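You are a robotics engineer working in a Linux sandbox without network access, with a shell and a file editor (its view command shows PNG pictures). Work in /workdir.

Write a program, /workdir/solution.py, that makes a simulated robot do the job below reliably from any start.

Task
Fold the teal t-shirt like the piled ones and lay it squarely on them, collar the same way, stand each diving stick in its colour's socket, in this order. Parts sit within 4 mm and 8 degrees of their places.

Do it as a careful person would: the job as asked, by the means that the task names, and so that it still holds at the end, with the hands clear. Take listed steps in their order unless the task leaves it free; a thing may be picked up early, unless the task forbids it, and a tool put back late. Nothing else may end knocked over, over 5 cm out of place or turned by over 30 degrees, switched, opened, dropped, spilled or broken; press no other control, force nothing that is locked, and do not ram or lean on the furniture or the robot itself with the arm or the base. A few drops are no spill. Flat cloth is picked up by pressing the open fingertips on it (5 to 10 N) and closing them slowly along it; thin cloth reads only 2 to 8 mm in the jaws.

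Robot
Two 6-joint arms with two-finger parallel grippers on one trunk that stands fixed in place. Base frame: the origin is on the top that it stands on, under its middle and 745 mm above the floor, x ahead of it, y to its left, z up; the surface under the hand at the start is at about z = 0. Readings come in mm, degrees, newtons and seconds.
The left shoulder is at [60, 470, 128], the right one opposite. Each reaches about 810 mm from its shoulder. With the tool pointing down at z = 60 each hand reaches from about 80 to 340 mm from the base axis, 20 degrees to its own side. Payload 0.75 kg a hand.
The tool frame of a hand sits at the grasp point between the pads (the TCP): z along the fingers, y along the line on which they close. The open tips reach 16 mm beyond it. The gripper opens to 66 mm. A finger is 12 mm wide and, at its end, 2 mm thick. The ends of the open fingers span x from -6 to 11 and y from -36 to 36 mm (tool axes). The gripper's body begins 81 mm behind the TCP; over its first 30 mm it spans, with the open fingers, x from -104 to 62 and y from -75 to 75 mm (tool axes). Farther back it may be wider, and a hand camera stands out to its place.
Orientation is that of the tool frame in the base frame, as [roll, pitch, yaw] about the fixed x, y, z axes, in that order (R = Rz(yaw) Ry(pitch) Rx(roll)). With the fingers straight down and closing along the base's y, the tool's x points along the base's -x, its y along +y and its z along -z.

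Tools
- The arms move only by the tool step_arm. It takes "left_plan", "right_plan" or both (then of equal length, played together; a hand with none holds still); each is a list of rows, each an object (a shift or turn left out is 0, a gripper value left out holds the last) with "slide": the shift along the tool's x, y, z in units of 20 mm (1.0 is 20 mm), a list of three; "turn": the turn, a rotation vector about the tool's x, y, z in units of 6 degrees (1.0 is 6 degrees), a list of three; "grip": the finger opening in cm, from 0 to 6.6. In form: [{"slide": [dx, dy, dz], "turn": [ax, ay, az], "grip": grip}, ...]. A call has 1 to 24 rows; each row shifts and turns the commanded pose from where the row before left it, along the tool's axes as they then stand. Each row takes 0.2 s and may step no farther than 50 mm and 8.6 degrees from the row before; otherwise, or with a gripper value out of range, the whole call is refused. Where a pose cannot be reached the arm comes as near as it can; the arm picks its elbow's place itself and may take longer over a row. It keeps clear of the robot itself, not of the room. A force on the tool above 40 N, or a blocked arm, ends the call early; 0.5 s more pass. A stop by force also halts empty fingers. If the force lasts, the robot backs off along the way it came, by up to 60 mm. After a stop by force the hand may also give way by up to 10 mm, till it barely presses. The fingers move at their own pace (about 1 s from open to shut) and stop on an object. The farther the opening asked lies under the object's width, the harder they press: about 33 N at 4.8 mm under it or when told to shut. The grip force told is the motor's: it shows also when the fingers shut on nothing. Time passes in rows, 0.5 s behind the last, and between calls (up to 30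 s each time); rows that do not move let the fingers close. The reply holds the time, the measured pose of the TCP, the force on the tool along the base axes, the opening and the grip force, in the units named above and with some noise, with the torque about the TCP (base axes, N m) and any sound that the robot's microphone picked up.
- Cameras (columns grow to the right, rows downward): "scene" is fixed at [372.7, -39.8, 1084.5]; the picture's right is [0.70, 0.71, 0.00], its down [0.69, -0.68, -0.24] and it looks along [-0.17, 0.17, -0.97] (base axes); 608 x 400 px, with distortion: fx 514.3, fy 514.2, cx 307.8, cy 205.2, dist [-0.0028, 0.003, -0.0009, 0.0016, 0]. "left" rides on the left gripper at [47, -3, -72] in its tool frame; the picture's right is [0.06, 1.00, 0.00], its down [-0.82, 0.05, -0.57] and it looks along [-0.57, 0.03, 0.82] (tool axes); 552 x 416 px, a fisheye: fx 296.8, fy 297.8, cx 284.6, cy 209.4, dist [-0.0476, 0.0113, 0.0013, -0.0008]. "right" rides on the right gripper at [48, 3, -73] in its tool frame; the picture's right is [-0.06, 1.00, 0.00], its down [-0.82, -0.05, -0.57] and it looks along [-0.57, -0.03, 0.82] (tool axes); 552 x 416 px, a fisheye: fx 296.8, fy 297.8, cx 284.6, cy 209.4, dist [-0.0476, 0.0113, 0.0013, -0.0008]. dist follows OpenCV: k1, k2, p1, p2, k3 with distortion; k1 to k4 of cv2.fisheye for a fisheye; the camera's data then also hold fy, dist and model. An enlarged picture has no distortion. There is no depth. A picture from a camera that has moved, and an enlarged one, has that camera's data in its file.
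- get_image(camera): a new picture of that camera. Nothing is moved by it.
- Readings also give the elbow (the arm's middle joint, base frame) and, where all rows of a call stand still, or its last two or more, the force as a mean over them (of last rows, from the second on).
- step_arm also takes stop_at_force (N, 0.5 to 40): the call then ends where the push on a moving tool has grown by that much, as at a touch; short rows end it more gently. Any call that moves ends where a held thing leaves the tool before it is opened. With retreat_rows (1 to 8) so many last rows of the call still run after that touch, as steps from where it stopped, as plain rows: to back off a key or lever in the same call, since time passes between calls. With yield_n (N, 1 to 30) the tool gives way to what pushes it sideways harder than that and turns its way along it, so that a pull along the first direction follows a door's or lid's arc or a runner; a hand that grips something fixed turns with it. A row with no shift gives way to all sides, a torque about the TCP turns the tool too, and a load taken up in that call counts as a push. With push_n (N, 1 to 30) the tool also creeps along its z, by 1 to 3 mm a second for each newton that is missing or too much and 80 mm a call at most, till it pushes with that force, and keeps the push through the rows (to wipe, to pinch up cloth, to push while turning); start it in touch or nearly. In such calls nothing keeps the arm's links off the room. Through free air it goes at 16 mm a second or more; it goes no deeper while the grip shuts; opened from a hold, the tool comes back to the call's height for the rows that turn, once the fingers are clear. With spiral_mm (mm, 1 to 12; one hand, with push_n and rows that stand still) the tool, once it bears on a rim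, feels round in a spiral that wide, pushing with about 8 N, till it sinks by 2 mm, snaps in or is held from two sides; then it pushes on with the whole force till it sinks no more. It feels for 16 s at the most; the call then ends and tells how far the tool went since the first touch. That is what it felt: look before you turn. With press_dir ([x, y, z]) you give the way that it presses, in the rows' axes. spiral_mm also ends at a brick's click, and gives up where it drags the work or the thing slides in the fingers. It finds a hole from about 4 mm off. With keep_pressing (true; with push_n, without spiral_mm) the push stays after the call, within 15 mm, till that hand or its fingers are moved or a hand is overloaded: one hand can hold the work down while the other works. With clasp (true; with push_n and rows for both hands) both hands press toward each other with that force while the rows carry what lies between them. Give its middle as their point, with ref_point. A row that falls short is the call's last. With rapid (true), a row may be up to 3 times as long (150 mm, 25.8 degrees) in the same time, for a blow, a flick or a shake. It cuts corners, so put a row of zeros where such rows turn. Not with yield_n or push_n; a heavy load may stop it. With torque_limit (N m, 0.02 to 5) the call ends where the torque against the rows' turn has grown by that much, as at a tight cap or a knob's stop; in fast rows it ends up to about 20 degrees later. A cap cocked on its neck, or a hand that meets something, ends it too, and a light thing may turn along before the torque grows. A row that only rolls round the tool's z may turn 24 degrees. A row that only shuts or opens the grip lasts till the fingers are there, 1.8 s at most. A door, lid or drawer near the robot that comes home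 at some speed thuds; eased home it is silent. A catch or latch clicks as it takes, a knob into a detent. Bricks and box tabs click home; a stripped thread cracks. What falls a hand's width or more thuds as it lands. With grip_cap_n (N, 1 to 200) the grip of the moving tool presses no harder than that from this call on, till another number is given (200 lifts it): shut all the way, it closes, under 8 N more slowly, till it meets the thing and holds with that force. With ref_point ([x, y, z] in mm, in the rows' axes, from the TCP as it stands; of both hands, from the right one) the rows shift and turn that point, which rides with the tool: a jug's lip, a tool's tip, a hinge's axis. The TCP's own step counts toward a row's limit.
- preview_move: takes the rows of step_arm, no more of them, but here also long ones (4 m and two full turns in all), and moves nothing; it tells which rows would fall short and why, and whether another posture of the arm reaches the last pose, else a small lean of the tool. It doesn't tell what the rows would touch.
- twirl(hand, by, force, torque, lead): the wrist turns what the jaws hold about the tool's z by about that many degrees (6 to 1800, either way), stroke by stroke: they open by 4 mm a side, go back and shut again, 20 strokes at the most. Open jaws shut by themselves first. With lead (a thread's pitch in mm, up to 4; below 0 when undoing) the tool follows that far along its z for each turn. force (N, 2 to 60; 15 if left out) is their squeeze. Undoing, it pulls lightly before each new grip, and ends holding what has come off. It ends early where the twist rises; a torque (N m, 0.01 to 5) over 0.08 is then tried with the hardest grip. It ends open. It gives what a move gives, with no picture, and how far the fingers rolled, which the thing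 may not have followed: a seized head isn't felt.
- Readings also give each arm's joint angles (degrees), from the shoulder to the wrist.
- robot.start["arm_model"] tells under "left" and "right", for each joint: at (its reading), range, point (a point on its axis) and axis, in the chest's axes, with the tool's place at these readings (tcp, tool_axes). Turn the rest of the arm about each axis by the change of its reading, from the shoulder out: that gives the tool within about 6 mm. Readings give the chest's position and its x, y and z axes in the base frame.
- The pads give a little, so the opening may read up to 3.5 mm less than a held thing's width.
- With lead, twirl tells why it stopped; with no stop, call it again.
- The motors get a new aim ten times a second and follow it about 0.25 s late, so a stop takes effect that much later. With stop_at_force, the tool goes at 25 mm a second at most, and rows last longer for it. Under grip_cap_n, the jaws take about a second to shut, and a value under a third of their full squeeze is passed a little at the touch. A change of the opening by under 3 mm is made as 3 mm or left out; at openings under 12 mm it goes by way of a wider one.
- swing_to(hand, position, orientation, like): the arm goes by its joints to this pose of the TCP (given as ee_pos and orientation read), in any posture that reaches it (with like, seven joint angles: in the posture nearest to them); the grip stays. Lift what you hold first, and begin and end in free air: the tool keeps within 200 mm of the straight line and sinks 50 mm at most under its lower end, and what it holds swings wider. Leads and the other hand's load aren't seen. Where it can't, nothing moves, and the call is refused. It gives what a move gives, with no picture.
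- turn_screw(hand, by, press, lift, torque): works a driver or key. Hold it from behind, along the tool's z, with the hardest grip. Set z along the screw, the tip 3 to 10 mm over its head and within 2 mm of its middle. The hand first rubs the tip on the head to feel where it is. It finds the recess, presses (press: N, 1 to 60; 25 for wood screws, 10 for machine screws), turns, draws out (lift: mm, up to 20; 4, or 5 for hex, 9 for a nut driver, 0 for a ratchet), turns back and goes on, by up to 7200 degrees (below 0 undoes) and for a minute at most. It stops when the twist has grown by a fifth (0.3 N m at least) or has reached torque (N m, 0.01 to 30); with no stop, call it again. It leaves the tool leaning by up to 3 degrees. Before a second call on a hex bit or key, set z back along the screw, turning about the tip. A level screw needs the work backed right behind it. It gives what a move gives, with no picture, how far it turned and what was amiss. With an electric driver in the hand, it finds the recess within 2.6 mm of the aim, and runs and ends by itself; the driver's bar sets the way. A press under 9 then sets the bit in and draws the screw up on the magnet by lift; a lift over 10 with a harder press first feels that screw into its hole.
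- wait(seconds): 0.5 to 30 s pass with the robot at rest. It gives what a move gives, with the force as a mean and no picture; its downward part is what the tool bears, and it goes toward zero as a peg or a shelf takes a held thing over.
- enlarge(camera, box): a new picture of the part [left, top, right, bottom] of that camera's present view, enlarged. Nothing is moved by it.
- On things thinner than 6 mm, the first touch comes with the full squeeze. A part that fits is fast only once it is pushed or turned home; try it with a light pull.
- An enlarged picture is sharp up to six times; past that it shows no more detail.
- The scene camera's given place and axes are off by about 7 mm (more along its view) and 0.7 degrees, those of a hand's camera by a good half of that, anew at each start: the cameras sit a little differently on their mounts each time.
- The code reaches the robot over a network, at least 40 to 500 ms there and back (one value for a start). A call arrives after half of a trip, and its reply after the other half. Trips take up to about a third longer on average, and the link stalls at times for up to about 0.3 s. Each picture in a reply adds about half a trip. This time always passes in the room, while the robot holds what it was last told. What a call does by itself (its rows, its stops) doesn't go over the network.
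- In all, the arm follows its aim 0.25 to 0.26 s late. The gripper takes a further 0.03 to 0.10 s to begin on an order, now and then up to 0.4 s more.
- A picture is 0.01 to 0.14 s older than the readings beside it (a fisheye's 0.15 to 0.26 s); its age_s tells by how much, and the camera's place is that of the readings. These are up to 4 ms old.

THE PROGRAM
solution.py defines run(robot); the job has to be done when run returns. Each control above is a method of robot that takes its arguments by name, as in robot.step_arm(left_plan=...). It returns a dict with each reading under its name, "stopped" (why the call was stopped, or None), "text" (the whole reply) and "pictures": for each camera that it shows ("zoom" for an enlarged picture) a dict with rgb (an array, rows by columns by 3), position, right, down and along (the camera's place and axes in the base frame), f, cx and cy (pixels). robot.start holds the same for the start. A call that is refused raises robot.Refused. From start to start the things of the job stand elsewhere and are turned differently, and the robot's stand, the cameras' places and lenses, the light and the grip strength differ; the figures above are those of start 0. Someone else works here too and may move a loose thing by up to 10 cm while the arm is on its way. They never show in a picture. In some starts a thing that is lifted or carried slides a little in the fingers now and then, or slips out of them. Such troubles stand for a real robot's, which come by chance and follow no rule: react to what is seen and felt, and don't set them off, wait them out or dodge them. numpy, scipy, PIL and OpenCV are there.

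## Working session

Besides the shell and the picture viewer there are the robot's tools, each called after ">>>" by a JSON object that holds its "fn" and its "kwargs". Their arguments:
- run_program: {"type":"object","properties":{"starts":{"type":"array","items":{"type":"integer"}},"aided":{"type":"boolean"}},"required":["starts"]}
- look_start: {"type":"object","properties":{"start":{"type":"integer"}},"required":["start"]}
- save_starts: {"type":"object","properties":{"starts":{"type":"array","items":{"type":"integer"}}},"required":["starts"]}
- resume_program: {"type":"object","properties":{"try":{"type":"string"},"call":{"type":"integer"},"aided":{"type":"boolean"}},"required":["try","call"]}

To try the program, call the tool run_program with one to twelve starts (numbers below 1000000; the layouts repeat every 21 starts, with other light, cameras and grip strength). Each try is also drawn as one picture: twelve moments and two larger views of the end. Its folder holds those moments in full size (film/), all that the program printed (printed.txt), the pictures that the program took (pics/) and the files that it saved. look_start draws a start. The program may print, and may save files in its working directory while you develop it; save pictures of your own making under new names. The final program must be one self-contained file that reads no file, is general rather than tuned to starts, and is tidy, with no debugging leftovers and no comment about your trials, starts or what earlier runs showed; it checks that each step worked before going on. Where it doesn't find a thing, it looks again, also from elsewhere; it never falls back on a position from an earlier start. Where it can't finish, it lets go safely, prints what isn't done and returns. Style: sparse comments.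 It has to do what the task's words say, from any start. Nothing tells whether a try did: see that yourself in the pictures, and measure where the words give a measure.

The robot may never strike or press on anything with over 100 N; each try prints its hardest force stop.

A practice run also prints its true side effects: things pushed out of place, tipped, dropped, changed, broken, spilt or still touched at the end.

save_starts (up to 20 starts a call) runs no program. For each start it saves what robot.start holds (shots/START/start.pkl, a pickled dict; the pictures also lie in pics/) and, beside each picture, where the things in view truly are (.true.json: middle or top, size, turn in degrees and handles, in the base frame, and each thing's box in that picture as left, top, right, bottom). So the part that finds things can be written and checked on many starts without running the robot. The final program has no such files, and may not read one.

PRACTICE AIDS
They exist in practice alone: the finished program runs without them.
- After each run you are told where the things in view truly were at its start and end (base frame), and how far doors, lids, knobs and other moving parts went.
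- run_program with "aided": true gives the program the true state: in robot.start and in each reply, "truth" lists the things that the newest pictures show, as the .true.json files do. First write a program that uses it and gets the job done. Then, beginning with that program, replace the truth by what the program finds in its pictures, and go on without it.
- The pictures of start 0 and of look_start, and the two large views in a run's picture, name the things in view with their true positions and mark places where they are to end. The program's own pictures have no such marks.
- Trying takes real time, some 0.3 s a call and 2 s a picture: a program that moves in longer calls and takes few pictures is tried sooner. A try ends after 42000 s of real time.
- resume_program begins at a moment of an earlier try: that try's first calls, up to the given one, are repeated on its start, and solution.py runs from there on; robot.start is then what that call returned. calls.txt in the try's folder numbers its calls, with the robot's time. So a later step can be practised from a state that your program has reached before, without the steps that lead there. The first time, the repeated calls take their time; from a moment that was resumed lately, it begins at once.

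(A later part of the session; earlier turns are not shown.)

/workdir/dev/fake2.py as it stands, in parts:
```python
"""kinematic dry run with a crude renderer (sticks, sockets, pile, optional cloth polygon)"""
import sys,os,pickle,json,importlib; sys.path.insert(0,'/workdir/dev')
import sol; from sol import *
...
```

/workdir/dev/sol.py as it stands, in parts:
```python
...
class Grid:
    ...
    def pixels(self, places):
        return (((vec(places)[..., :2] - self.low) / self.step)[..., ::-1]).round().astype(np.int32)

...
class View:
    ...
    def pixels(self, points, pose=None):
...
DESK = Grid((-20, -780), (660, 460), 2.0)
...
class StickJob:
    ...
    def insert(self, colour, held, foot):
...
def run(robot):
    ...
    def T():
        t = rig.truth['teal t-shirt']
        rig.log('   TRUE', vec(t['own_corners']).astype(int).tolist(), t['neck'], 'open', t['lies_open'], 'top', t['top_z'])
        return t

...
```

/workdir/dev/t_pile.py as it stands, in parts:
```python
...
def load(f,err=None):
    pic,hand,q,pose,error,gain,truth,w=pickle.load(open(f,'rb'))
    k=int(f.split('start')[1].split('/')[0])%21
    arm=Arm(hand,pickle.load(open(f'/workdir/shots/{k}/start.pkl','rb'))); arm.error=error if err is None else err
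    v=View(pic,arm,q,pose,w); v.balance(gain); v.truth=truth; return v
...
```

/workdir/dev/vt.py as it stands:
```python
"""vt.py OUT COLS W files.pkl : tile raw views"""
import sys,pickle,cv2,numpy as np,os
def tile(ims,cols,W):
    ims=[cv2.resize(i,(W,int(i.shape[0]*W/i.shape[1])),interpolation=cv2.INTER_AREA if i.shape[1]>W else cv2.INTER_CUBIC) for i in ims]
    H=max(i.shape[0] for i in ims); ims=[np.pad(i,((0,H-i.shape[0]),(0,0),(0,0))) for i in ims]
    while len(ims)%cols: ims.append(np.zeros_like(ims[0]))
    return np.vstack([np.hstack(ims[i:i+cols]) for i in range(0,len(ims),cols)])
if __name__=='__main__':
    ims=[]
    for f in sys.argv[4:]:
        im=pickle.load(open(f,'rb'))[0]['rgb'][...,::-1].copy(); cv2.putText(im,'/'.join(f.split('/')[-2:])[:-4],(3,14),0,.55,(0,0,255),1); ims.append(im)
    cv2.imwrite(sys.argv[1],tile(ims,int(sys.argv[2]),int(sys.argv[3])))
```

>>> {"fn": "run_program", "kwargs": {"starts": [42,46,50,53,55,57,59,62,47,49,54,45], "aided": true}}

```text
start 42: the program crashed; ended at 139 s after 78 calls; force stops 1, the hardest at 40 N; side effects: none; picture: runs/012_start42/film.png
truly, at the start (base frame, mm): teal t-shirt middle [369.0, -128.0, 26.0], its own corners (two of the hem, then the upper outer ends) [[351.0, -121.0, 1.0], [385.0, -179.0, 1.0], [407.0, -215.0, 5.0], [302.0, -55.0, 1.0]], the middle of its top edge [370.0, -243.0, 1.0], 24% lying open; red diving stick middle [469.0, 410.0, 8.0], turned -30.0 degrees; yellow diving stick middle [521.0, 219.0, 8.0], turned 127.0 degrees; green diving stick middle [369.0, 235.0, 8.0], turned -38.0 degrees; blue diving stick middle [520.0, 443.0, 8.0], turned 0.0 degrees; pink diving stick middle [411.0, 403.0, 8.0], turned 88.0 degrees; purple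 diving stick middle [445.0, 158.0, 8.0], turned 153.0 degrees; diving stick stand middle [295.0, 435.0, 18.0], turned -180.0 degrees; folded white t-shirt middle [172.0, 189.0, 31.0], turned 79.0 degrees; folded orange t-shirt middle [175.0, 201.0, 10.0], turned 76.0 degrees
truly, at the end (base frame, mm): teal t-shirt middle [421.0, -110.0, 19.0], its own corners (two of the hem, then the upper outer ends) [[216.0, -94.0, 2.0], [241.0, -169.0, 17.0], [489.0, -184.0, 1.0], [491.0, -143.0, 13.0]], the middle of its top edge [485.0, -53.0, 52.0], 31% lying open; red diving stick middle [469.0, 410.0, 8.0], turned -30.0 degrees; yellow diving stick middle [521.0, 219.0, 8.0], turned 127.0 degrees; green diving stick middle [369.0, 235.0, 8.0], turned -38.0 degrees; blue diving stick middle [520.0, 443.0, 8.0], turned 0.0 degrees; pink diving stick middle [411.0, 403.0, 8.0], turned 88.0 degrees; purple diving stick middle [445.0, 158.0, 8.0], turned 153.0 degrees; folded white t-shirt middle [172.0, 189.0, 31.0], turned 79.0 degrees; folded orange t-shirt middle [175.0, 201.0, 10.0], turned 76.0 degrees
Traceback (most recent call last):
  File "solution.py", line 1114, in run
    pinch(opening=40, left=(a, along), right=(b, along))
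    ~~~~~^^^^^^^^^^^^^^^^^^^^^^^^^^^^^^^^^^^^^^^^^^^^^^^
  File "solution.py", line 1041, in pinch
    missed = hands.pinch(**k, **grips)
  File "solution.py", line 796, in pinch
    rig.step({hand: rows}, push_n=6, press_dir=(frame.T @ -UP).tolist())
    ~~~~~~~~^^^^^^^^^^^^^^^^^^^^^^^^^^^^^^^^^^^^^^^^^^^^^^^^^^^^^^^^^^^^
  File "solution.py", line 388, in step
    self.last = self.robot.step_arm(**{h + "_plan": rows[i:i + 24] for h, rows in plans.items()}, **options)
                ~~~~~~~~~~~~~~~~~~~^^^^^^^^^^^^^^^^^^^^^^^^^^^^^^^^^^^^^^^^^^^^^^^^^^^^^^^^^^^^^^^^^^^^^^^^^
Refused: row 1 steps farther than a row can; nothing moved

start 46: the program ran to its end; ended at 368 s after 158 calls; force stops 2, the hardest at 50 N; side effects: none; picture: runs/012_start46/film.png
truly, at the start (base frame, mm): teal t-shirt middle [342.0, -219.0, 26.0], its own corners (two of the hem, then the upper outer ends) [[323.0, -220.0, 1.0], [377.0, -259.0, 1.0], [411.0, -284.0, 5.0], [253.0, -177.0, 1.0]], the middle of its top edge [387.0, -325.0, 1.0], 24% lying open; red diving stick middle [456.0, 319.0, 8.0], turned -34.0 degrees; yellow diving stick middle [521.0, 144.0, 8.0], turned 132.0 degrees; green diving stick middle [406.0, 153.0, 8.0], turned -3.0 degrees; blue diving stick middle [511.0, 348.0, 8.0], turned -5.0 degrees; pink diving stick middle [403.0, 305.0, 8.0], turned 53.0 degrees; purple diving stick middle [466.0, 106.0, 8.0], turned 159.0 degrees; folded white t-shirt middle [203.0, 113.0, 31.0], turned 93.0 degrees; folded orange t-shirt middle [202.0, 120.0, 10.0], turned 91.0 degrees; diving stick stand middle [295.0, 335.0, 18.0], turned -180.0 degrees
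truly, at the end (base frame, mm): teal t-shirt middle [197.0, 116.0, 61.0], its own corners (two of the hem, then the upper outer ends) [[223.0, 22.0, 26.0], [172.0, 172.0, 43.0], [144.0, 186.0, 52.0], [153.0, 64.0, 61.0]], the middle of its top edge [147.0, 98.0, 43.0], 29% lying open; red diving stick middle [456.0, 319.0, 8.0], turned -34.0 degrees; yellow diving stick middle [521.0, 144.0, 8.0], turned 132.0 degrees; green diving stick middle [406.0, 153.0, 8.0], turned -3.0 degrees; blue diving stick middle [511.0, 348.0, 8.0], turned -5.0 degrees; pink diving stick middle [403.0, 305.0, 8.0], turned 53.0 degrees; purple diving stick middle [466.0, 106.0, 8.0], turned 159.0 degrees; diving stick stand middle [295.0, 335.0, 18.0], turned -180.0 degrees

start 50: the program crashed; ended at 162 s after 81 calls; force stops 0; side effects: none; picture: runs/012_start50/film.png
truly, at the start (base frame, mm): teal t-shirt middle [312.0, -221.0, 26.0], its own corners (two of the hem, then the upper outer ends) [[293.0, -224.0, 1.0], [351.0, -258.0, 1.0], [387.0, -279.0, 5.0], [219.0, -188.0, 1.0]], the middle of its top edge [368.0, -322.0, 1.0], 24% lying open; red diving stick middle [469.0, 363.0, 8.0], turned -28.0 degrees; yellow diving stick middle [523.0, 161.0, 8.0], turned 132.0 degrees; green diving stick middle [418.0, 158.0, 8.0], turned 1.0 degrees; blue diving stick middle [511.0, 359.0, 8.0], turned 6.0 degrees; pink diving stick middle [400.0, 353.0, 8.0], turned 49.0 degrees; purple diving stick middle [471.0, 224.0, 8.0], turned 164.0 degrees; folded white t-shirt middle [237.0, 121.0, 31.0], turned 93.0 degrees; folded orange t-shirt middle [236.0, 127.0, 10.0], turned 91.0 degrees; diving stick stand middle [295.0, 385.0, 18.0], turned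 -180.0 degrees
truly, at the end (base frame, mm): teal t-shirt middle [424.0, -232.0, 10.0], its own corners (two of the hem, then the upper outer ends) [[452.0, -392.0, 8.0], [238.0, -379.0, 5.0], [275.0, -108.0, 19.0], [580.0, -301.0, 3.0]], the middle of its top edge [503.0, -72.0, 2.0], 66% lying open; red diving stick middle [469.0, 363.0, 8.0], turned -28.0 degrees; yellow diving stick middle [523.0, 161.0, 8.0], turned 132.0 degrees; green diving stick middle [418.0, 158.0, 8.0], turned 1.0 degrees; blue diving stick middle [511.0, 359.0, 8.0], turned 6.0 degrees; pink diving stick middle [400.0, 353.0, 8.0], turned 49.0 degrees; purple diving stick middle [471.0, 224.0, 8.0], turned 164.0 degrees; folded white t-shirt middle [237.0, 121.0, 31.0], turned 93.0 degrees; folded orange t-shirt middle [236.0, 127.0, 10.0], turned 91.0 degrees; diving stick stand middle [295.0, 385.0, 18.0], turned -180.0 degrees
Traceback (most recent call last):
  File "solution.py", line 1107, in run
    pinch(right=(a, along))
    ~~~~~^^^^^^^^^^^^^^^^^^
  File "solution.py", line 1047, in pinch
    raise Trouble('pinch')
<run_path>.Trouble: pinch

start 53: the program ran to its end; ended at 388 s after 154 calls; force stops 0; side effects: none; picture: runs/012_start53/film.png
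truly, at the start (base frame, mm): teal t-shirt middle [376.0, -153.0, 26.0], its own corners (two of the hem, then the upper outer ends) [[357.0, -155.0, 1.0], [414.0, -191.0, 1.0], [450.0, -212.0, 5.0], [283.0, -119.0, 1.0]], the middle of its top edge [430.0, -255.0, 1.0], 24% lying open; red diving stick middle [459.0, 369.0, 8.0], turned -34.0 degrees; yellow diving stick middle [518.0, 158.0, 8.0], turned 132.0 degrees; green diving stick middle [427.0, 201.0, 8.0], turned -17.0 degrees; blue diving stick middle [507.0, 351.0, 8.0], turned -2.0 degrees; pink diving stick middle [419.0, 377.0, 8.0], turned 27.0 degrees; purple diving stick middle [470.0, 210.0, 8.0], turned 162.0 degrees; diving stick stand middle [295.0, 385.0, 18.0], turned -180.0 degrees; folded white t-shirt middle [240.0, 145.0, 31.0], turned 123.0 degrees; folded orange t-shirt middle [238.0, 156.0, 10.0], turned 121.0 degrees
truly, at the end (base frame, mm): teal t-shirt middle [279.0, 150.0, 58.0], its own corners (two of the hem, then the upper outer ends) [[284.0, 59.0, 36.0], [169.0, 230.0, 18.0], [216.0, 163.0, 45.0], [308.0, 103.0, 51.0]], the middle of its top edge [196.0, 44.0, 43.0], 31% lying open; red diving stick middle [459.0, 369.0, 8.0], turned -34.0 degrees; yellow diving stick middle [518.0, 158.0, 8.0], turned 132.0 degrees; green diving stick middle [427.0, 201.0, 8.0], turned -17.0 degrees; blue diving stick middle [507.0, 351.0, 8.0], turned -2.0 degrees; pink diving stick middle [419.0, 377.0, 8.0], turned 27.0 degrees; purple diving stick middle [470.0, 210.0, 8.0], turned 162.0 degrees; diving stick stand middle [295.0, 385.0, 18.0], turned -180.0 degrees

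start 55: the program crashed; ended at 145 s after 73 calls; force stops 1, the hardest at 46 N; side effects: none; picture: runs/012_start55/film.png
truly, at the start (base frame, mm): teal t-shirt middle [355.0, -227.0, 26.0], its own corners (two of the hem, then the upper outer ends) [[337.0, -235.0, 1.0], [402.0, -253.0, 1.0], [442.0, -263.0, 5.0], [256.0, -221.0, 1.0]], the middle of its top edge [435.0, -310.0, 1.0], 24% lying open; red diving stick middle [374.0, 196.0, 8.0], turned -30.0 degrees; yellow diving stick middle [514.0, 112.0, 8.0], turned 129.0 degrees; green diving stick middle [421.0, 124.0, 8.0], turned -19.0 degrees; blue diving stick middle [510.0, 274.0, 8.0], turned 10.0 degrees; pink diving stick middle [436.0, 312.0, 8.0], turned 35.0 degrees; purple diving stick middle [470.0, 160.0, 8.0], turned 162.0 degrees; diving stick stand middle [295.0, 335.0, 18.0], turned -180.0 degrees; folded white t-shirt middle [191.0, 134.0, 31.0], turned 81.0 degrees; folded orange t-shirt middle [194.0, 147.0, 10.0], turned 79.0 degrees
truly, at the end (base frame, mm): teal t-shirt middle [312.0, -151.0, 11.0], its own corners (two of the hem, then the upper outer ends) [[158.0, -255.0, 2.0], [160.0, -142.0, 6.0], [271.0, -62.0, 19.0], [461.0, -304.0, 1.0]], the middle of its top edge [465.0, -99.0, 6.0], 54% lying open; red diving stick middle [374.0, 196.0, 8.0], turned -30.0 degrees; yellow diving stick middle [514.0, 112.0, 8.0], turned 129.0 degrees; green diving stick middle [421.0, 124.0, 8.0], turned -19.0 degrees; blue diving stick middle [510.0, 274.0, 8.0], turned 10.0 degrees; pink diving stick middle [436.0, 312.0, 8.0], turned 35.0 degrees; purple diving stick middle [470.0, 160.0, 8.0], turned 162.0 degrees; folded white t-shirt middle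 [191.0, 134.0, 31.0], turned 81.0 degrees; folded orange t-shirt middle [194.0, 147.0, 10.0], turned 79.0 degrees; diving stick stand middle [295.0, 335.0, 18.0], turned -180.0 degrees
Traceback (most recent call last):
  File "solution.py", line 1114, in run
    pinch(opening=40, left=(a, along), right=(b, along))
    ~~~~~^^^^^^^^^^^^^^^^^^^^^^^^^^^^^^^^^^^^^^^^^^^^^^^
  File "solution.py", line 1041, in pinch
    missed = hands.pinch(**k, **grips)
  File "solution.py", line 796, in pinch
    rig.step({hand: rows}, push_n=6, press_dir=(frame.T @ -UP).tolist())
    ~~~~~~~~^^^^^^^^^^^^^^^^^^^^^^^^^^^^^^^^^^^^^^^^^^^^^^^^^^^^^^^^^^^^
  File "solution.py", line 388, in step
    self.last = self.robot.step_arm(**{h + "_plan": rows[i:i + 24] for h, rows in plans.items()}, **options)
                ~~~~~~~~~~~~~~~~~~~^^^^^^^^^^^^^^^^^^^^^^^^^^^^^^^^^^^^^^^^^^^^^^^^^^^^^^^^^^^^^^^^^^^^^^^^^
Refused: row 1 steps farther than a row can; nothing moved

start 57: the program ran to its end; ended at 343 s after 143 calls; force stops 0; side effects: none; picture: runs/012_start57/film.png
truly, at the start (base frame, mm): teal t-shirt middle [348.0, -292.0, 26.0], its own corners (two of the hem, then the upper outer ends) [[329.0, -293.0, 1.0], [381.0, -334.0, 1.0], [414.0, -360.0, 5.0], [260.0, -248.0, 1.0]], the middle of its top edge [389.0, -400.0, 1.0], 24% lying open; red diving stick middle [457.0, 303.0, 8.0], turned -29.0 degrees; yellow diving stick middle [512.0, 154.0, 8.0], turned 131.0 degrees; green diving stick middle [424.0, 141.0, 8.0], turned -19.0 degrees; blue diving stick middle [514.0, 327.0, 8.0], turned 19.0 degrees; pink diving stick middle [406.0, 320.0, 8.0], turned 33.0 degrees; purple diving stick middle [473.0, 137.0, 8.0], turned 170.0 degrees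; diving stick stand middle [295.0, 335.0, 18.0], turned -180.0 degrees; folded white t-shirt middle [258.0, 126.0, 31.0], turned 96.0 degrees; folded orange t-shirt middle [256.0, 131.0, 10.0], turned 94.0 degrees
truly, at the end (base frame, mm): teal t-shirt middle [298.0, 118.0, 51.0], its own corners (two of the hem, then the upper outer ends) [[269.0, 41.0, 9.0], [439.0, 85.0, 17.0], [244.0, 138.0, 43.0], [206.0, 57.0, 43.0]], the middle of its top edge [169.0, 180.0, 48.0], 35% lying open; red diving stick middle [457.0, 303.0, 8.0], turned -29.0 degrees; yellow diving stick middle [512.0, 154.0, 8.0], turned 131.0 degrees; green diving stick middle [424.0, 141.0, 8.0], turned -19.0 degrees; blue diving stick middle [514.0, 327.0, 8.0], turned 19.0 degrees; pink diving stick middle [406.0, 320.0, 8.0], turned 33.0 degrees; purple diving stick middle [473.0, 137.0, 8.0], turned 170.0 degrees; diving stick stand middle [295.0, 335.0, 18.0], turned -180.0 degrees

start 59: the program crashed; ended at 409 s after 169 calls; force stops 0; side effects: swim tee is still touched; picture: runs/012_start59/film.png
truly, at the start (base frame, mm): teal t-shirt middle [298.0, -63.0, 26.0], its own corners (two of the hem, then the upper outer ends) [[280.0, -67.0, 1.0], [339.0, -98.0, 1.0], [377.0, -117.0, 5.0], [203.0, -36.0, 1.0]], the middle of its top edge [360.0, -161.0, 1.0], 24% lying open; red diving stick middle [419.0, 460.0, 8.0], turned -30.0 degrees; yellow diving stick middle [469.0, 306.0, 8.0], turned 138.0 degrees; green diving stick middle [318.0, 198.0, 8.0], turned -23.0 degrees; blue diving stick middle [467.0, 455.0, 8.0], turned 3.0 degrees; pink diving stick middle [377.0, 456.0, 8.0], turned 90.0 degrees; purple diving stick middle [313.0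, 336.0, 8.0], turned 144.0 degrees; diving stick stand middle [245.0, 485.0, 18.0], turned -180.0 degrees; folded white t-shirt middle [93.0, 193.0, 31.0], turned 97.0 degrees; folded orange t-shirt middle [91.0, 197.0, 10.0], turned 94.0 degrees
truly, at the end (base frame, mm): teal t-shirt middle [226.0, 211.0, 116.0], its own corners (two of the hem, then the upper outer ends) [[129.0, 166.0, 43.0], [353.0, 196.0, 172.0], [297.0, 155.0, 101.0], [176.0, 206.0, 54.0]], the middle of its top edge [178.0, 218.0, 43.0], 16% lying open; red diving stick middle [419.0, 460.0, 8.0], turned -30.0 degrees; yellow diving stick middle [469.0, 306.0, 8.0], turned 138.0 degrees; green diving stick middle [318.0, 198.0, 8.0], turned -23.0 degrees; blue diving stick middle [467.0, 455.0, 8.0], turned 3.0 degrees; pink diving stick middle [377.0, 456.0, 8.0], turned 90.0 degrees; purple diving stick middle [313.0, 336.0, 8.0], turned 144.0 degrees; folded white t-shirt middle [93.0, 193.0, 31.0], turned 97.0 degrees; folded orange t-shirt middle [91.0, 197.0, 10.0], turned 94.0 degrees; diving stick stand middle [245.0, 485.0, 18.0], turned -180.0 degrees
Traceback (most recent call last):
  File "solution.py", line 1186, in run
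    hands.carry(dip=60, stride=35, rest=3, **{h: [at(pile.place(40, x), 300), at(pile.place(10, x), 280)] for h, x in ws.items()})
    ~~~~~~~~~~~^^^^^^^^^^^^^^^^^^^^^^^^^^^^^^^^^^^^^^^^^^^^^^^^^^^^^^^^^^^^^^^^^^^^^^^^^^^^^^^^^^^^^^^^^^^^^^^^^^^^^^^^^^^^^^^^^^^
  File "solution.py", line 808, in carry
    raise Slipped("the shirt slipped out of the fingers")
<run_path>.Slipped: the shirt slipped out of the fingers

start 62: the program crashed; ended at 165 s after 84 calls; force stops 1, the hardest at 40 N; side effects: none; picture: runs/012_start62/film.png
truly, at the start (base frame, mm): teal t-shirt middle [271.0, -137.0, 26.0], its own corners (two of the hem, then the upper outer ends) [[252.0, -133.0, 1.0], [294.0, -185.0, 1.0], [320.0, -218.0, 5.0], [195.0, -73.0, 1.0]], the middle of its top edge [287.0, -251.0, 1.0], 24% lying open; red diving stick middle [411.0, 460.0, 8.0], turned -29.0 degrees; yellow diving stick middle [467.0, 304.0, 8.0], turned 138.0 degrees; green diving stick middle [357.0, 251.0, 8.0], turned -5.0 degrees; blue diving stick middle [479.0, 491.0, 8.0], turned 9.0 degrees; pink diving stick middle [365.0, 435.0, 8.0], turned 37.0 degrees; purple diving stick middle [421.0, 290.0, 8.0], turned 169.0 degrees; diving stick stand middle [245.0, 485.0, 18.0], turned -180.0 degrees; folded white t-shirt middle [188.0, 233.0, 31.0], turned 97.0 degrees; folded orange t-shirt middle [186.0, 238.0, 10.0], turned 94.0 degrees
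truly, at the end (base frame, mm): teal t-shirt middle [387.0, -188.0, 16.0], its own corners (two of the hem, then the upper outer ends) [[274.0, -274.0, 8.0], [237.0, -191.0, 6.0], [260.0, -73.0, 15.0], [439.0, -211.0, 4.0]], the middle of its top edge [479.0, -54.0, 14.0], 40% lying open; red diving stick middle [411.0, 460.0, 8.0], turned -29.0 degrees; yellow diving stick middle [467.0, 304.0, 8.0], turned 138.0 degrees; green diving stick middle [357.0, 251.0, 8.0], turned -5.0 degrees; blue diving stick middle [479.0, 491.0, 8.0], turned 9.0 degrees; pink diving stick middle [365.0, 435.0, 8.0], turned 37.0 degrees; purple diving stick middle [421.0, 290.0, 8.0], turned 169.0 degrees; folded white t-shirt middle [188.0, 233.0, 31.0], turned 97.0 degrees; folded orange t-shirt middle [186.0, 238.0, 10.0], turned 94.0 degrees
Traceback (most recent call last):
  File "solution.py", line 1114, in run
    pinch(opening=40, left=(a, along), right=(b, along))
    ~~~~~^^^^^^^^^^^^^^^^^^^^^^^^^^^^^^^^^^^^^^^^^^^^^^^
  File "solution.py", line 1047, in pinch
    raise Trouble('pinch')
<run_path>.Trouble: pinch

start 47: the program ran to its end; ended at 372 s after 166 calls; force stops 2, the hardest at 69 N; side effects: none; picture: runs/012_start47/film.png
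truly, at the start (base frame, mm): teal t-shirt middle [271.0, -158.0, 26.0], its own corners (two of the hem, then the upper outer ends) [[252.0, -157.0, 1.0], [302.0, -201.0, 1.0], [335.0, -228.0, 5.0], [185.0, -109.0, 1.0]], the middle of its top edge [308.0, -267.0, 1.0], 24% lying open; red diving stick middle [460.0, 346.0, 8.0], turned -33.0 degrees; yellow diving stick middle [510.0, 197.0, 8.0], turned 117.0 degrees; green diving stick middle [400.0, 123.0, 8.0], turned 3.0 degrees; blue diving stick middle [517.0, 356.0, 8.0], turned 1.0 degrees; pink diving stick middle [411.0, 352.0, 8.0], turned 26.0 degrees; purple diving stick middle [470.0, 210.0, 8.0], turned 162.0 degrees; folded white t-shirt middle [214.0, 91.0, 31.0], turned 113.0 degrees; folded orange t-shirt middle [212.0, 100.0, 10.0], turned 111.0 degrees; diving stick stand middle [295.0, 385.0, 18.0], turned -180.0 degrees
truly, at the end (base frame, mm): teal t-shirt middle [249.0, 104.0, 57.0], its own corners (two of the hem, then the upper outer ends) [[286.0, 63.0, 43.0], [254.0, 211.0, 28.0], [171.0, 106.0, 54.0], [241.0, -6.0, 14.0]], the middle of its top edge [109.0, 105.0, 55.0], 30% lying open; red diving stick middle [460.0, 346.0, 8.0], turned -33.0 degrees; yellow diving stick middle [510.0, 197.0, 8.0], turned 117.0 degrees; green diving stick middle [400.0, 123.0, 8.0], turned 3.0 degrees; blue diving stick middle [517.0, 356.0, 8.0], turned 1.0 degrees; pink diving stick middle [411.0, 352.0, 8.0], turned 26.0 degrees; purple diving stick middle [470.0, 210.0, 8.0], turned 162.0 degrees; diving stick stand middle [295.0, 385.0, 18.0], turned -180.0 degrees

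start 49: the program ran to its end; ended at 353 s after 158 calls; force stops 1, the hardest at 70 N; side effects: none; picture: runs/012_start49/film.png
truly, at the start (base frame, mm): teal t-shirt middle [315.0, -267.0, 26.0], its own corners (two of the hem, then the upper outer ends) [[296.0, -268.0, 1.0], [348.0, -309.0, 1.0], [382.0, -335.0, 5.0], [226.0, -223.0, 1.0]], the middle of its top edge [357.0, -374.0, 1.0], 24% lying open; red diving stick middle [456.0, 309.0, 8.0], turned -29.0 degrees; yellow diving stick middle [520.0, 110.0, 8.0], turned 113.0 degrees; green diving stick middle [419.0, 51.0, 8.0], turned -14.0 degrees; blue diving stick middle [504.0, 354.0, 8.0], turned 15.0 degrees; pink diving stick middle [403.0, 356.0, 8.0], turned 21.0 degrees; purple diving stick middle [466.0, 115.0, 8.0], turned 165.0 degrees; folded white t-shirt middle [243.0, 78.0, 31.0], turned 86.0 degrees; folded orange t-shirt middle [245.0, 91.0, 10.0], turned 83.0 degrees; diving stick stand middle [295.0, 335.0, 18.0], turned -180.0 degrees
truly, at the end (base frame, mm): teal t-shirt middle [254.0, 69.0, 52.0], its own corners (two of the hem, then the upper outer ends) [[199.0, -13.0, 22.0], [280.0, 154.0, 43.0], [218.0, 105.0, 44.0], [159.0, 14.0, 47.0]], the middle of its top edge [124.0, 92.0, 34.0], 38% lying open; red diving stick middle [456.0, 309.0, 8.0], turned -29.0 degrees; yellow diving stick middle [520.0, 110.0, 8.0], turned 113.0 degrees; green diving stick middle [417.0, 51.0, 8.0], turned 176.0 degrees; blue diving stick middle [504.0, 354.0, 8.0], turned 15.0 degrees; pink diving stick middle [403.0, 356.0, 8.0], turned 21.0 degrees; purple diving stick middle [466.0, 115.0, 8.0], turned 165.0 degrees; diving stick stand middle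 [295.0, 335.0, 18.0], turned -180.0 degrees

start 54: the program crashed; ended at 185 s after 85 calls; force stops 1, the hardest at 40 N; side effects: none; picture: runs/012_start54/film.png
truly, at the start (base frame, mm): teal t-shirt middle [291.0, -342.0, 26.0], its own corners (two of the hem, then the upper outer ends) [[273.0, -337.0, 1.0], [311.0, -392.0, 1.0], [335.0, -426.0, 5.0], [219.0, -274.0, 1.0]], the middle of its top edge [300.0, -457.0, 1.0], 24% lying open; red diving stick middle [468.0, 210.0, 8.0], turned -30.0 degrees; yellow diving stick middle [526.0, 53.0, 8.0], turned 124.0 degrees; green diving stick middle [397.0, 31.0, 8.0], turned 4.0 degrees; blue diving stick middle [517.0, 226.0, 8.0], turned 7.0 degrees; pink diving stick middle [416.0, 226.0, 8.0], turned 46.0 degrees; purple diving stick middle [468.0, -7.0, 8.0], turned 161.0 degrees; folded white t-shirt middle [207.0, -74.0, 31.0], turned 109.0 degrees; diving stick stand middle [295.0, 235.0, 18.0], turned -180.0 degrees; folded orange t-shirt middle [204.0, -69.0, 10.0], turned 107.0 degrees
truly, at the end (base frame, mm): teal t-shirt middle [417.0, -188.0, 19.0], its own corners (two of the hem, then the upper outer ends) [[276.0, -208.0, 15.0], [283.0, -222.0, 16.0], [361.0, -152.0, 4.0], [418.0, -133.0, 10.0]], the middle of its top edge [475.0, -137.0, 36.0], 27% lying open; red diving stick middle [468.0, 210.0, 8.0], turned -30.0 degrees; yellow diving stick middle [526.0, 53.0, 8.0], turned 124.0 degrees; green diving stick middle [397.0, 31.0, 8.0], turned 4.0 degrees; blue diving stick middle [517.0, 226.0, 8.0], turned 7.0 degrees; pink diving stick middle [416.0, 226.0, 8.0], turned 46.0 degrees; purple diving stick middle [468.0, -7.0, 8.0], turned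 161.0 degrees; folded white t-shirt middle [207.0, -74.0, 31.0], turned 109.0 degrees; folded orange t-shirt middle [204.0, -69.0, 10.0], turned 107.0 degrees; diving stick stand middle [295.0, 235.0, 18.0], turned -180.0 degrees
Traceback (most recent call last):
  File "solution.py", line 1114, in run
    pinch(opening=40, left=(a, along), right=(b, along))
    ~~~~~^^^^^^^^^^^^^^^^^^^^^^^^^^^^^^^^^^^^^^^^^^^^^^^
  File "solution.py", line 1041, in pinch
    missed = hands.pinch(**k, **grips)
  File "solution.py", line 796, in pinch
    rig.step({hand: rows}, push_n=6, press_dir=(frame.T @ -UP).tolist())
    ~~~~~~~~^^^^^^^^^^^^^^^^^^^^^^^^^^^^^^^^^^^^^^^^^^^^^^^^^^^^^^^^^^^^
  File "solution.py", line 388, in step
    self.last = self.robot.step_arm(**{h + "_plan": rows[i:i + 24] for h, rows in plans.items()}, **options)
                ~~~~~~~~~~~~~~~~~~~^^^^^^^^^^^^^^^^^^^^^^^^^^^^^^^^^^^^^^^^^^^^^^^^^^^^^^^^^^^^^^^^^^^^^^^^^
Refused: row 1 steps farther than a row can; nothing moved

start 45: the program crashed; ended at 191 s after 85 calls; force stops 1, the hardest at 47 N; side effects: none; picture: runs/012_start45/film.png
truly, at the start (base frame, mm): teal t-shirt middle [328.0, -341.0, 26.0], its own corners (two of the hem, then the upper outer ends) [[309.0, -339.0, 1.0], [357.0, -386.0, 1.0], [387.0, -415.0, 5.0], [245.0, -287.0, 1.0]], the middle of its top edge [358.0, -452.0, 1.0], 24% lying open; red diving stick middle [411.0, 279.0, 8.0], turned -27.0 degrees; yellow diving stick middle [471.0, 65.0, 8.0], turned 140.0 degrees; green diving stick middle [375.0, 121.0, 8.0], turned -15.0 degrees; blue diving stick middle [468.0, 268.0, 8.0], turned 17.0 degrees; pink diving stick middle [369.0, 260.0, 8.0], turned 32.0 degrees; purple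 diving stick middle [383.0, -14.0, 8.0], turned -175.0 degrees; folded white t-shirt middle [212.0, 83.0, 31.0], turned 94.0 degrees; diving stick stand middle [245.0, 285.0, 18.0], turned -180.0 degrees; folded orange t-shirt middle [210.0, 89.0, 10.0], turned 92.0 degrees
truly, at the end (base frame, mm): teal t-shirt middle [409.0, -184.0, 19.0], its own corners (two of the hem, then the upper outer ends) [[262.0, -179.0, 2.0], [287.0, -213.0, 21.0], [399.0, -233.0, 33.0], [337.0, -125.0, 1.0]], the middle of its top edge [491.0, -131.0, 34.0], 27% lying open; red diving stick middle [411.0, 279.0, 8.0], turned -27.0 degrees; yellow diving stick middle [471.0, 65.0, 8.0], turned 140.0 degrees; green diving stick middle [375.0, 121.0, 8.0], turned -15.0 degrees; blue diving stick middle [468.0, 268.0, 8.0], turned 17.0 degrees; pink diving stick middle [369.0, 260.0, 8.0], turned 32.0 degrees; purple diving stick middle [383.0, -14.0, 8.0], turned -175.0 degrees; folded white t-shirt middle [212.0, 83.0, 31.0], turned 94.0 degrees; folded orange t-shirt middle [210.0, 89.0, 10.0], turned 92.0 degrees; diving stick stand middle [245.0, 285.0, 18.0], turned -180.0 degrees
Traceback (most recent call last):
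  File "solution.py", line 1114, in run
    pinch(opening=40, left=(a, along), right=(b, along))
    ~~~~~^^^^^^^^^^^^^^^^^^^^^^^^^^^^^^^^^^^^^^^^^^^^^^^
  File "solution.py", line 1041, in pinch
    missed = hands.pinch(**k, **grips)
  File "solution.py", line 796, in pinch
    rig.step({hand: rows}, push_n=6, press_dir=(frame.T @ -UP).tolist())
    ~~~~~~~~^^^^^^^^^^^^^^^^^^^^^^^^^^^^^^^^^^^^^^^^^^^^^^^^^^^^^^^^^^^^
  File "solution.py", line 388, in step
    self.last = self.robot.step_arm(**{h + "_plan": rows[i:i + 24] for h, rows in plans.items()}, **options)
                ~~~~~~~~~~~~~~~~~~~^^^^^^^^^^^^^^^^^^^^^^^^^^^^^^^^^^^^^^^^^^^^^^^^^^^^^^^^^^^^^^^^^^^^^^^^^
Refused: row 1 steps farther than a row can; nothing moved
```

```bash
cd /workdir
cat > dev/sv.py <<'E'
"""sv.py OUT COLS W files(sNNN.pkl) : tile surveys with truth"""
import sys,pickle; sys.path.insert(0,'/workdir/dev')
from sol import *
from vt import tile
def draw(f,crop=(30,330,60,440)):
    rgb,o,t,z=pickle.load(open(f,'rb'))[:4]; S=2
    im=cv2.resize(np.clip(rgb[...,::-1]*1.35,0,255).astype(np.uint8),None,fx=S,fy=S,interpolation=cv2.INTER_CUBIC)
    if t:
        for q,col in zip(t['own_corners']+[t['neck']],[(255,0,0),(255,255,255),(0,255,0),(0,255,255),(0,0,255)]): cv2.circle(im,tuple(map(int,DESK.pixels(q)*S)),6,col,2)
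    c=DESK.pixels(o.mean(0))*S; im=np.pad(im,((300,300),(300,300),(0,0)))[c[1]+10:c[1]+590,c[0]+10:c[0]+590].copy()
    cv2.putText(im,f.split('start')[-1][:-4]+' '+str(o.mean(0).round().astype(int)),(5,25),0,.9,(0,0,255),2); return im
if __name__=='__main__':
    cv2.imwrite(sys.argv[1],tile([draw(f) for f in sys.argv[4:]],int(sys.argv[2]),int(sys.argv[3])))
E
cd runs; for d in 012*; do echo $d $(ls $d/s*.pkl | xargs -n1 basename | tr '\n' ' ') $(tail -1 $d/log.txt | cut -c1-25); done; grep -v "want\|nudged" 012_start46/log.txt | cut -c1-210 | head -70
```

```text
012_start42 s040.pkl s042.pkl s047.pkl s049.pkl s062.pkl s076.pkl [77 t=138.6 r=2169] wa
012_start45 s040.pkl s045.pkl s047.pkl s058.pkl s072.pkl s083.pkl [84 t=190.5 r=2924] wa
012_start46 s038.pkl s043.pkl s045.pkl s055.pkl s069.pkl s086.pkl s104.pkl s120.pkl s131.pkl s142.pkl s157.pkl [157 t=363.3 r=5499] {'na
012_start47 s036.pkl s041.pkl s043.pkl s053.pkl s067.pkl s080.pkl s098.pkl s114.pkl s130.pkl s141.pkl s152.pkl s165.pkl [165 t=368.3 r=5766] {'na
012_start49 s040.pkl s045.pkl s047.pkl s057.pkl s071.pkl s086.pkl s101.pkl s119.pkl s137.pkl s144.pkl s157.pkl [157 t=348.6 r=5167] {'na
012_start50 s038.pkl s043.pkl s045.pkl s055.pkl s069.pkl [79 t=157.8 r=2495] shut
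012_start53 s034.pkl s041.pkl s043.pkl s053.pkl s067.pkl s078.pkl s097.pkl s113.pkl s129.pkl s140.pkl s153.pkl [153 t=384.0 r=5755] {'na
012_start54 s038.pkl s040.pkl s045.pkl s047.pkl s058.pkl s072.pkl s083.pkl [84 t=184.2 r=3042] wa
012_start55 s038.pkl s045.pkl s047.pkl s057.pkl s071.pkl [72 t=145.3 r=1819] wa
012_start57 s038.pkl s045.pkl s047.pkl s057.pkl s071.pkl s090.pkl s106.pkl s122.pkl s129.pkl s142.pkl [142 t=339.1 r=5609] {'na
012_start59 s035.pkl s037.pkl s044.pkl s046.pkl s056.pkl s070.pkl s087.pkl s114.pkl s136.pkl s153.pkl s164.pkl [169 t=408.9 r=5759] carr
012_start62 s035.pkl s037.pkl s042.pkl s044.pkl s055.pkl s069.pkl [82 t=162.0 r=2338] shut
[26 t=47.1 r=125] STOP r:[47, -37, 157] F[0, -4, -1] w66.0 g0.0 stopped in row 3 (right hand): the force on the tool passed its limit at 49 N (the readings are from after the stop) (hand on the robot's body); t
[28 t=48.8 r=130] STOP r:[39, -35, 151] F[-1, -3, 0] w66.0 g0.0 stopped in row 3 (right hand): the force on the tool passed its limit at 50 N (the readings are from after the stop) (hand on the robot's body); t
[35 t=57.4 r=196] calibrated {'left': 62, 'right': 52} [0.3, 0.1, 0.3, -0.9, -1.5, 3.2, -0.7, -2.4, -0.9, -0.4, -0.0, -0.1] [0.5, 0.3, -0.2, -2.9, 1.4, -0.5, 0.5, -1.6, -1.4, 0.4, 0.3, 0.2] res 0.4
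[35 t=57.4 r=196]   mark errors [[5, 0, 2], [4, 1, 3], [4, 0, 2], [4, 0, 1], [4, 1, 4], [4, 1, 4], [4, 1, 0], [4, 1, 0], [4, -1, 0], [3, 1, 0], [3, 0, 0], [2, 0, 0]]
[38 t=78.3 r=244] survey left 1 area 28508 cut 0
[38 t=78.3 r=244] pile [206.5, 112.3] 2.1 188.2 171.4 {'name': 'folded white t-shirt', 'centre': [203.0, 113.0, 31.0], 'size': [189.0, 229.0, 21.0], 'yaw': 93.0, 'tilt': 0, 'foot_top_z': [21.0, 42.0]}
[43 t=85.2 r=265] survey right 2 area 33908 cut 0
[43 t=85.2 r=266] lane [100.0, -160.0] 0.0 edge 560.0 [156.0, 109.0, 48.0, 81.0, 25.0, 75.0, 39.0, 57.0, 58.0, 22.0, 35.0]
[45 t=87.8 r=275] survey right 1 area 33840 cut 0
[45 t=87.8 r=275] tips [427.8, -327.3] [224.5, -163.5] 26.9 26.5
[45 t=87.8 r=275]    TRUE [[323, -220, 1], [377, -259, 1], [411, -284, 5], [253, -177, 1]] [387.0, -325.0, 1.0] open 0.2 top 73.0
[45 t=87.8 r=275] neck [413.6, -307.9] true [387.0, -325.0] off 31.6
[45 t=87.8 r=275] bundle to [380.0, -160.0] [380.0, -570.0]
[47 t=95.9 r=426] shut r:[418, -300, 2] F[1, 0, 9] w4.0 g21.3 
[47 t=95.9 r=426] t: 95.9
left_ee_pos: [286.0, 248.4, 279.8]
left_orientation: [-178.9, -1.5, 131.5]
left_contact_force: [3.4, -3.9, 2.3]
left_mean force: [4.15, -4.37, 2.65]
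left_wrist_torque: [0.07, 0.15, 0.0]
left_width: 66.0
left_grasp_force: 0.1
left_joint angles: [43.8, -6.4, 0.0, 87.4, 0.9, 100.6, -4.6]
left_elbow: [79.0, 452.0, 433.0]
right_ee_pos: [419.4, -294.4, 19.2]
right_orientation: [177.0, -2.4, 123.7]
right_contact_force: [1.3, 0.0, 9.0]
right_mean force: [1.36, 0.22, 9.27]
right_wrist_torque: [-0.07, 0.07, -0.02]
right_width: 4.0
right_grasp_force: 21.3
right_joint angles: [24.6, 17.9, 0.0, 108.2, 3.7, 51.4, 78.7]
right_elbow: [195.1, -408.0, 395.0]
right joints allow a turn about the tool's z of: [90.0, -250.0]
chest position: [-0.2, 0.0, 128.0]
chest axes: [[1.0, 0.0, 0.0001], [0.0, 1.0, -0.0001], [-0.0001, 0.0001, 1.0]]
stops so far: 2, the hardest at 50 N
[49 t=104.8 r=804] laid r:[392, -161, 14] F[-8, -7, 1] w3.7 g21.0 
[55 t=112.4 r=887] survey right 2 area 54932 cut 0
[55 t=112.4 r=887]    TRUE [[374, -569, 2], [393, -481, 2], [397, -276, 1], [449, -372, 1]] [430.0, -166.0, 2.0] open 0.4 top 42.0
[55 t=112.4 r=887] neck [404.0, -154.8] true [430.0, -166.0] off 28.3
[55 t=112.4 r=887] cuff [430.4, -384.7] true [449.0, -372.0] off 22.5
[56 t=116.9 r=911] near l:[402, -156, 14] F[0, -2, 5] w40.0 g0.2 
[57 t=119.7 r=1029] shut l:[400, -161, 10] F[1, -3, 9] w3.1 g25.9 
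[57 t=119.7 r=1029] near r:[433, -382, 16] F[1, 0, 4] w39.4 g0.0 
[58 t=127.7 r=1454] shut r:[433, -384, 5] F[2, 1, 10] w6.2 g13.9 
[58 t=127.7 r=1454] span 225.1
[59 t=133.2 r=1655] carried l:[136, -58, 424] F[3, -16, 11] w2.8 g25.6 r:[129, -256, 352] F[1, 7, 7] w5.3 g25.7 
[60 t=137.3 r=1793] carried l:[471, -102, 41] F[1, -1, 5] w2.8 g25.8 r:[469, -306, 21] F[-12, -2, 1] w5.3 g26.1 
[69 t=151.1 r=1927] survey right 3 area 77256 cut 0
[69 t=151.1 r=1927]    TRUE [[373, -354, 2], [182, -214, 2], [308, -91, 28], [480, -296, 11]] [481.0, -100.0, 5.0] open 0.5 top 44.0
[69 t=151.1 r=1927] hem a None true [182.0, -214.0] off None
[69 t=151.1 r=1927] hem b None true [373.0, -354.0] off None
[70 t=155.3 r=1947] near l:[187, -217, 10] F[0, -6, 7] w39.7 g0.1 
[71 t=162.9 r=2162] shut l:[197, -214, 10] F[2, -4, 9] w4.7 g8.6 
[71 t=162.9 r=2162] near r:[374, -355, 8] F[3, 1, 4] w40.0 g0.1 
[72 t=166.3 r=2269] shut r:[376, -351, 3] F[-1, -1, 10] w5.0 g26.7 
[74 t=175.4 r=2576] carried l:[518, -52, 430] F[-7, 7, -4] w4.7 g7.8 r:[528, -277, 440] F[-8, -1, -6] w4.3 g26.2 
[75 t=180.1 r=2723] carried l:[142, -39, 27] F[0, -7, 3] w3.7 g25.8 r:[149, -288, 23] F[6, 11, 4] w4.3 g26.0 
[86 t=196.0 r=2872] survey right 4 area 86416 cut 0
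[86 t=196.0 r=2872]    TRUE [[159, -294, 23], [111, -61, 6], [404, -29, 16], [337, -326, 1]] [437.0, -233.0, 2.0] open 0.6 top 47.0
[86 t=196.0 r=2872] body [119.6, -172.4] 0.5 264.2 slope -19.4 14.6 length 343.2
[86 t=196.0 r=2872] fold 1 s 264.4 w 135.6 reach 150.6
[87 t=199.9 r=2886] near r:[391, -41, 9] F[2, 2, 4] w40.0 g0.1 
[88 t=208.1 r=3063] shut r:[391, -36, 3] F[-3, -2, 9] w4.3 g8.5 
[89 t=210.4 r=3114] carried r:[385, -140, 9] F[11, 13, -2] w4.3 g9.0 
[91 t=213.4 r=3182] fold -1 s 218.7 w 180.0 reach 195.0
[92 t=215.8 r=3203] near r:[331, -344, 16] F[1, 2, 5] w40.0 g0.1 
[93 t=223.6 r=3363] shut r:[327, -348, 2] F[0, -1, 9] w4.3 g9.1 
[94 t=226.7 r=3435] carried r:[334, -171, 19] F[-7, -8, 1] w4.0 g8.8 
```

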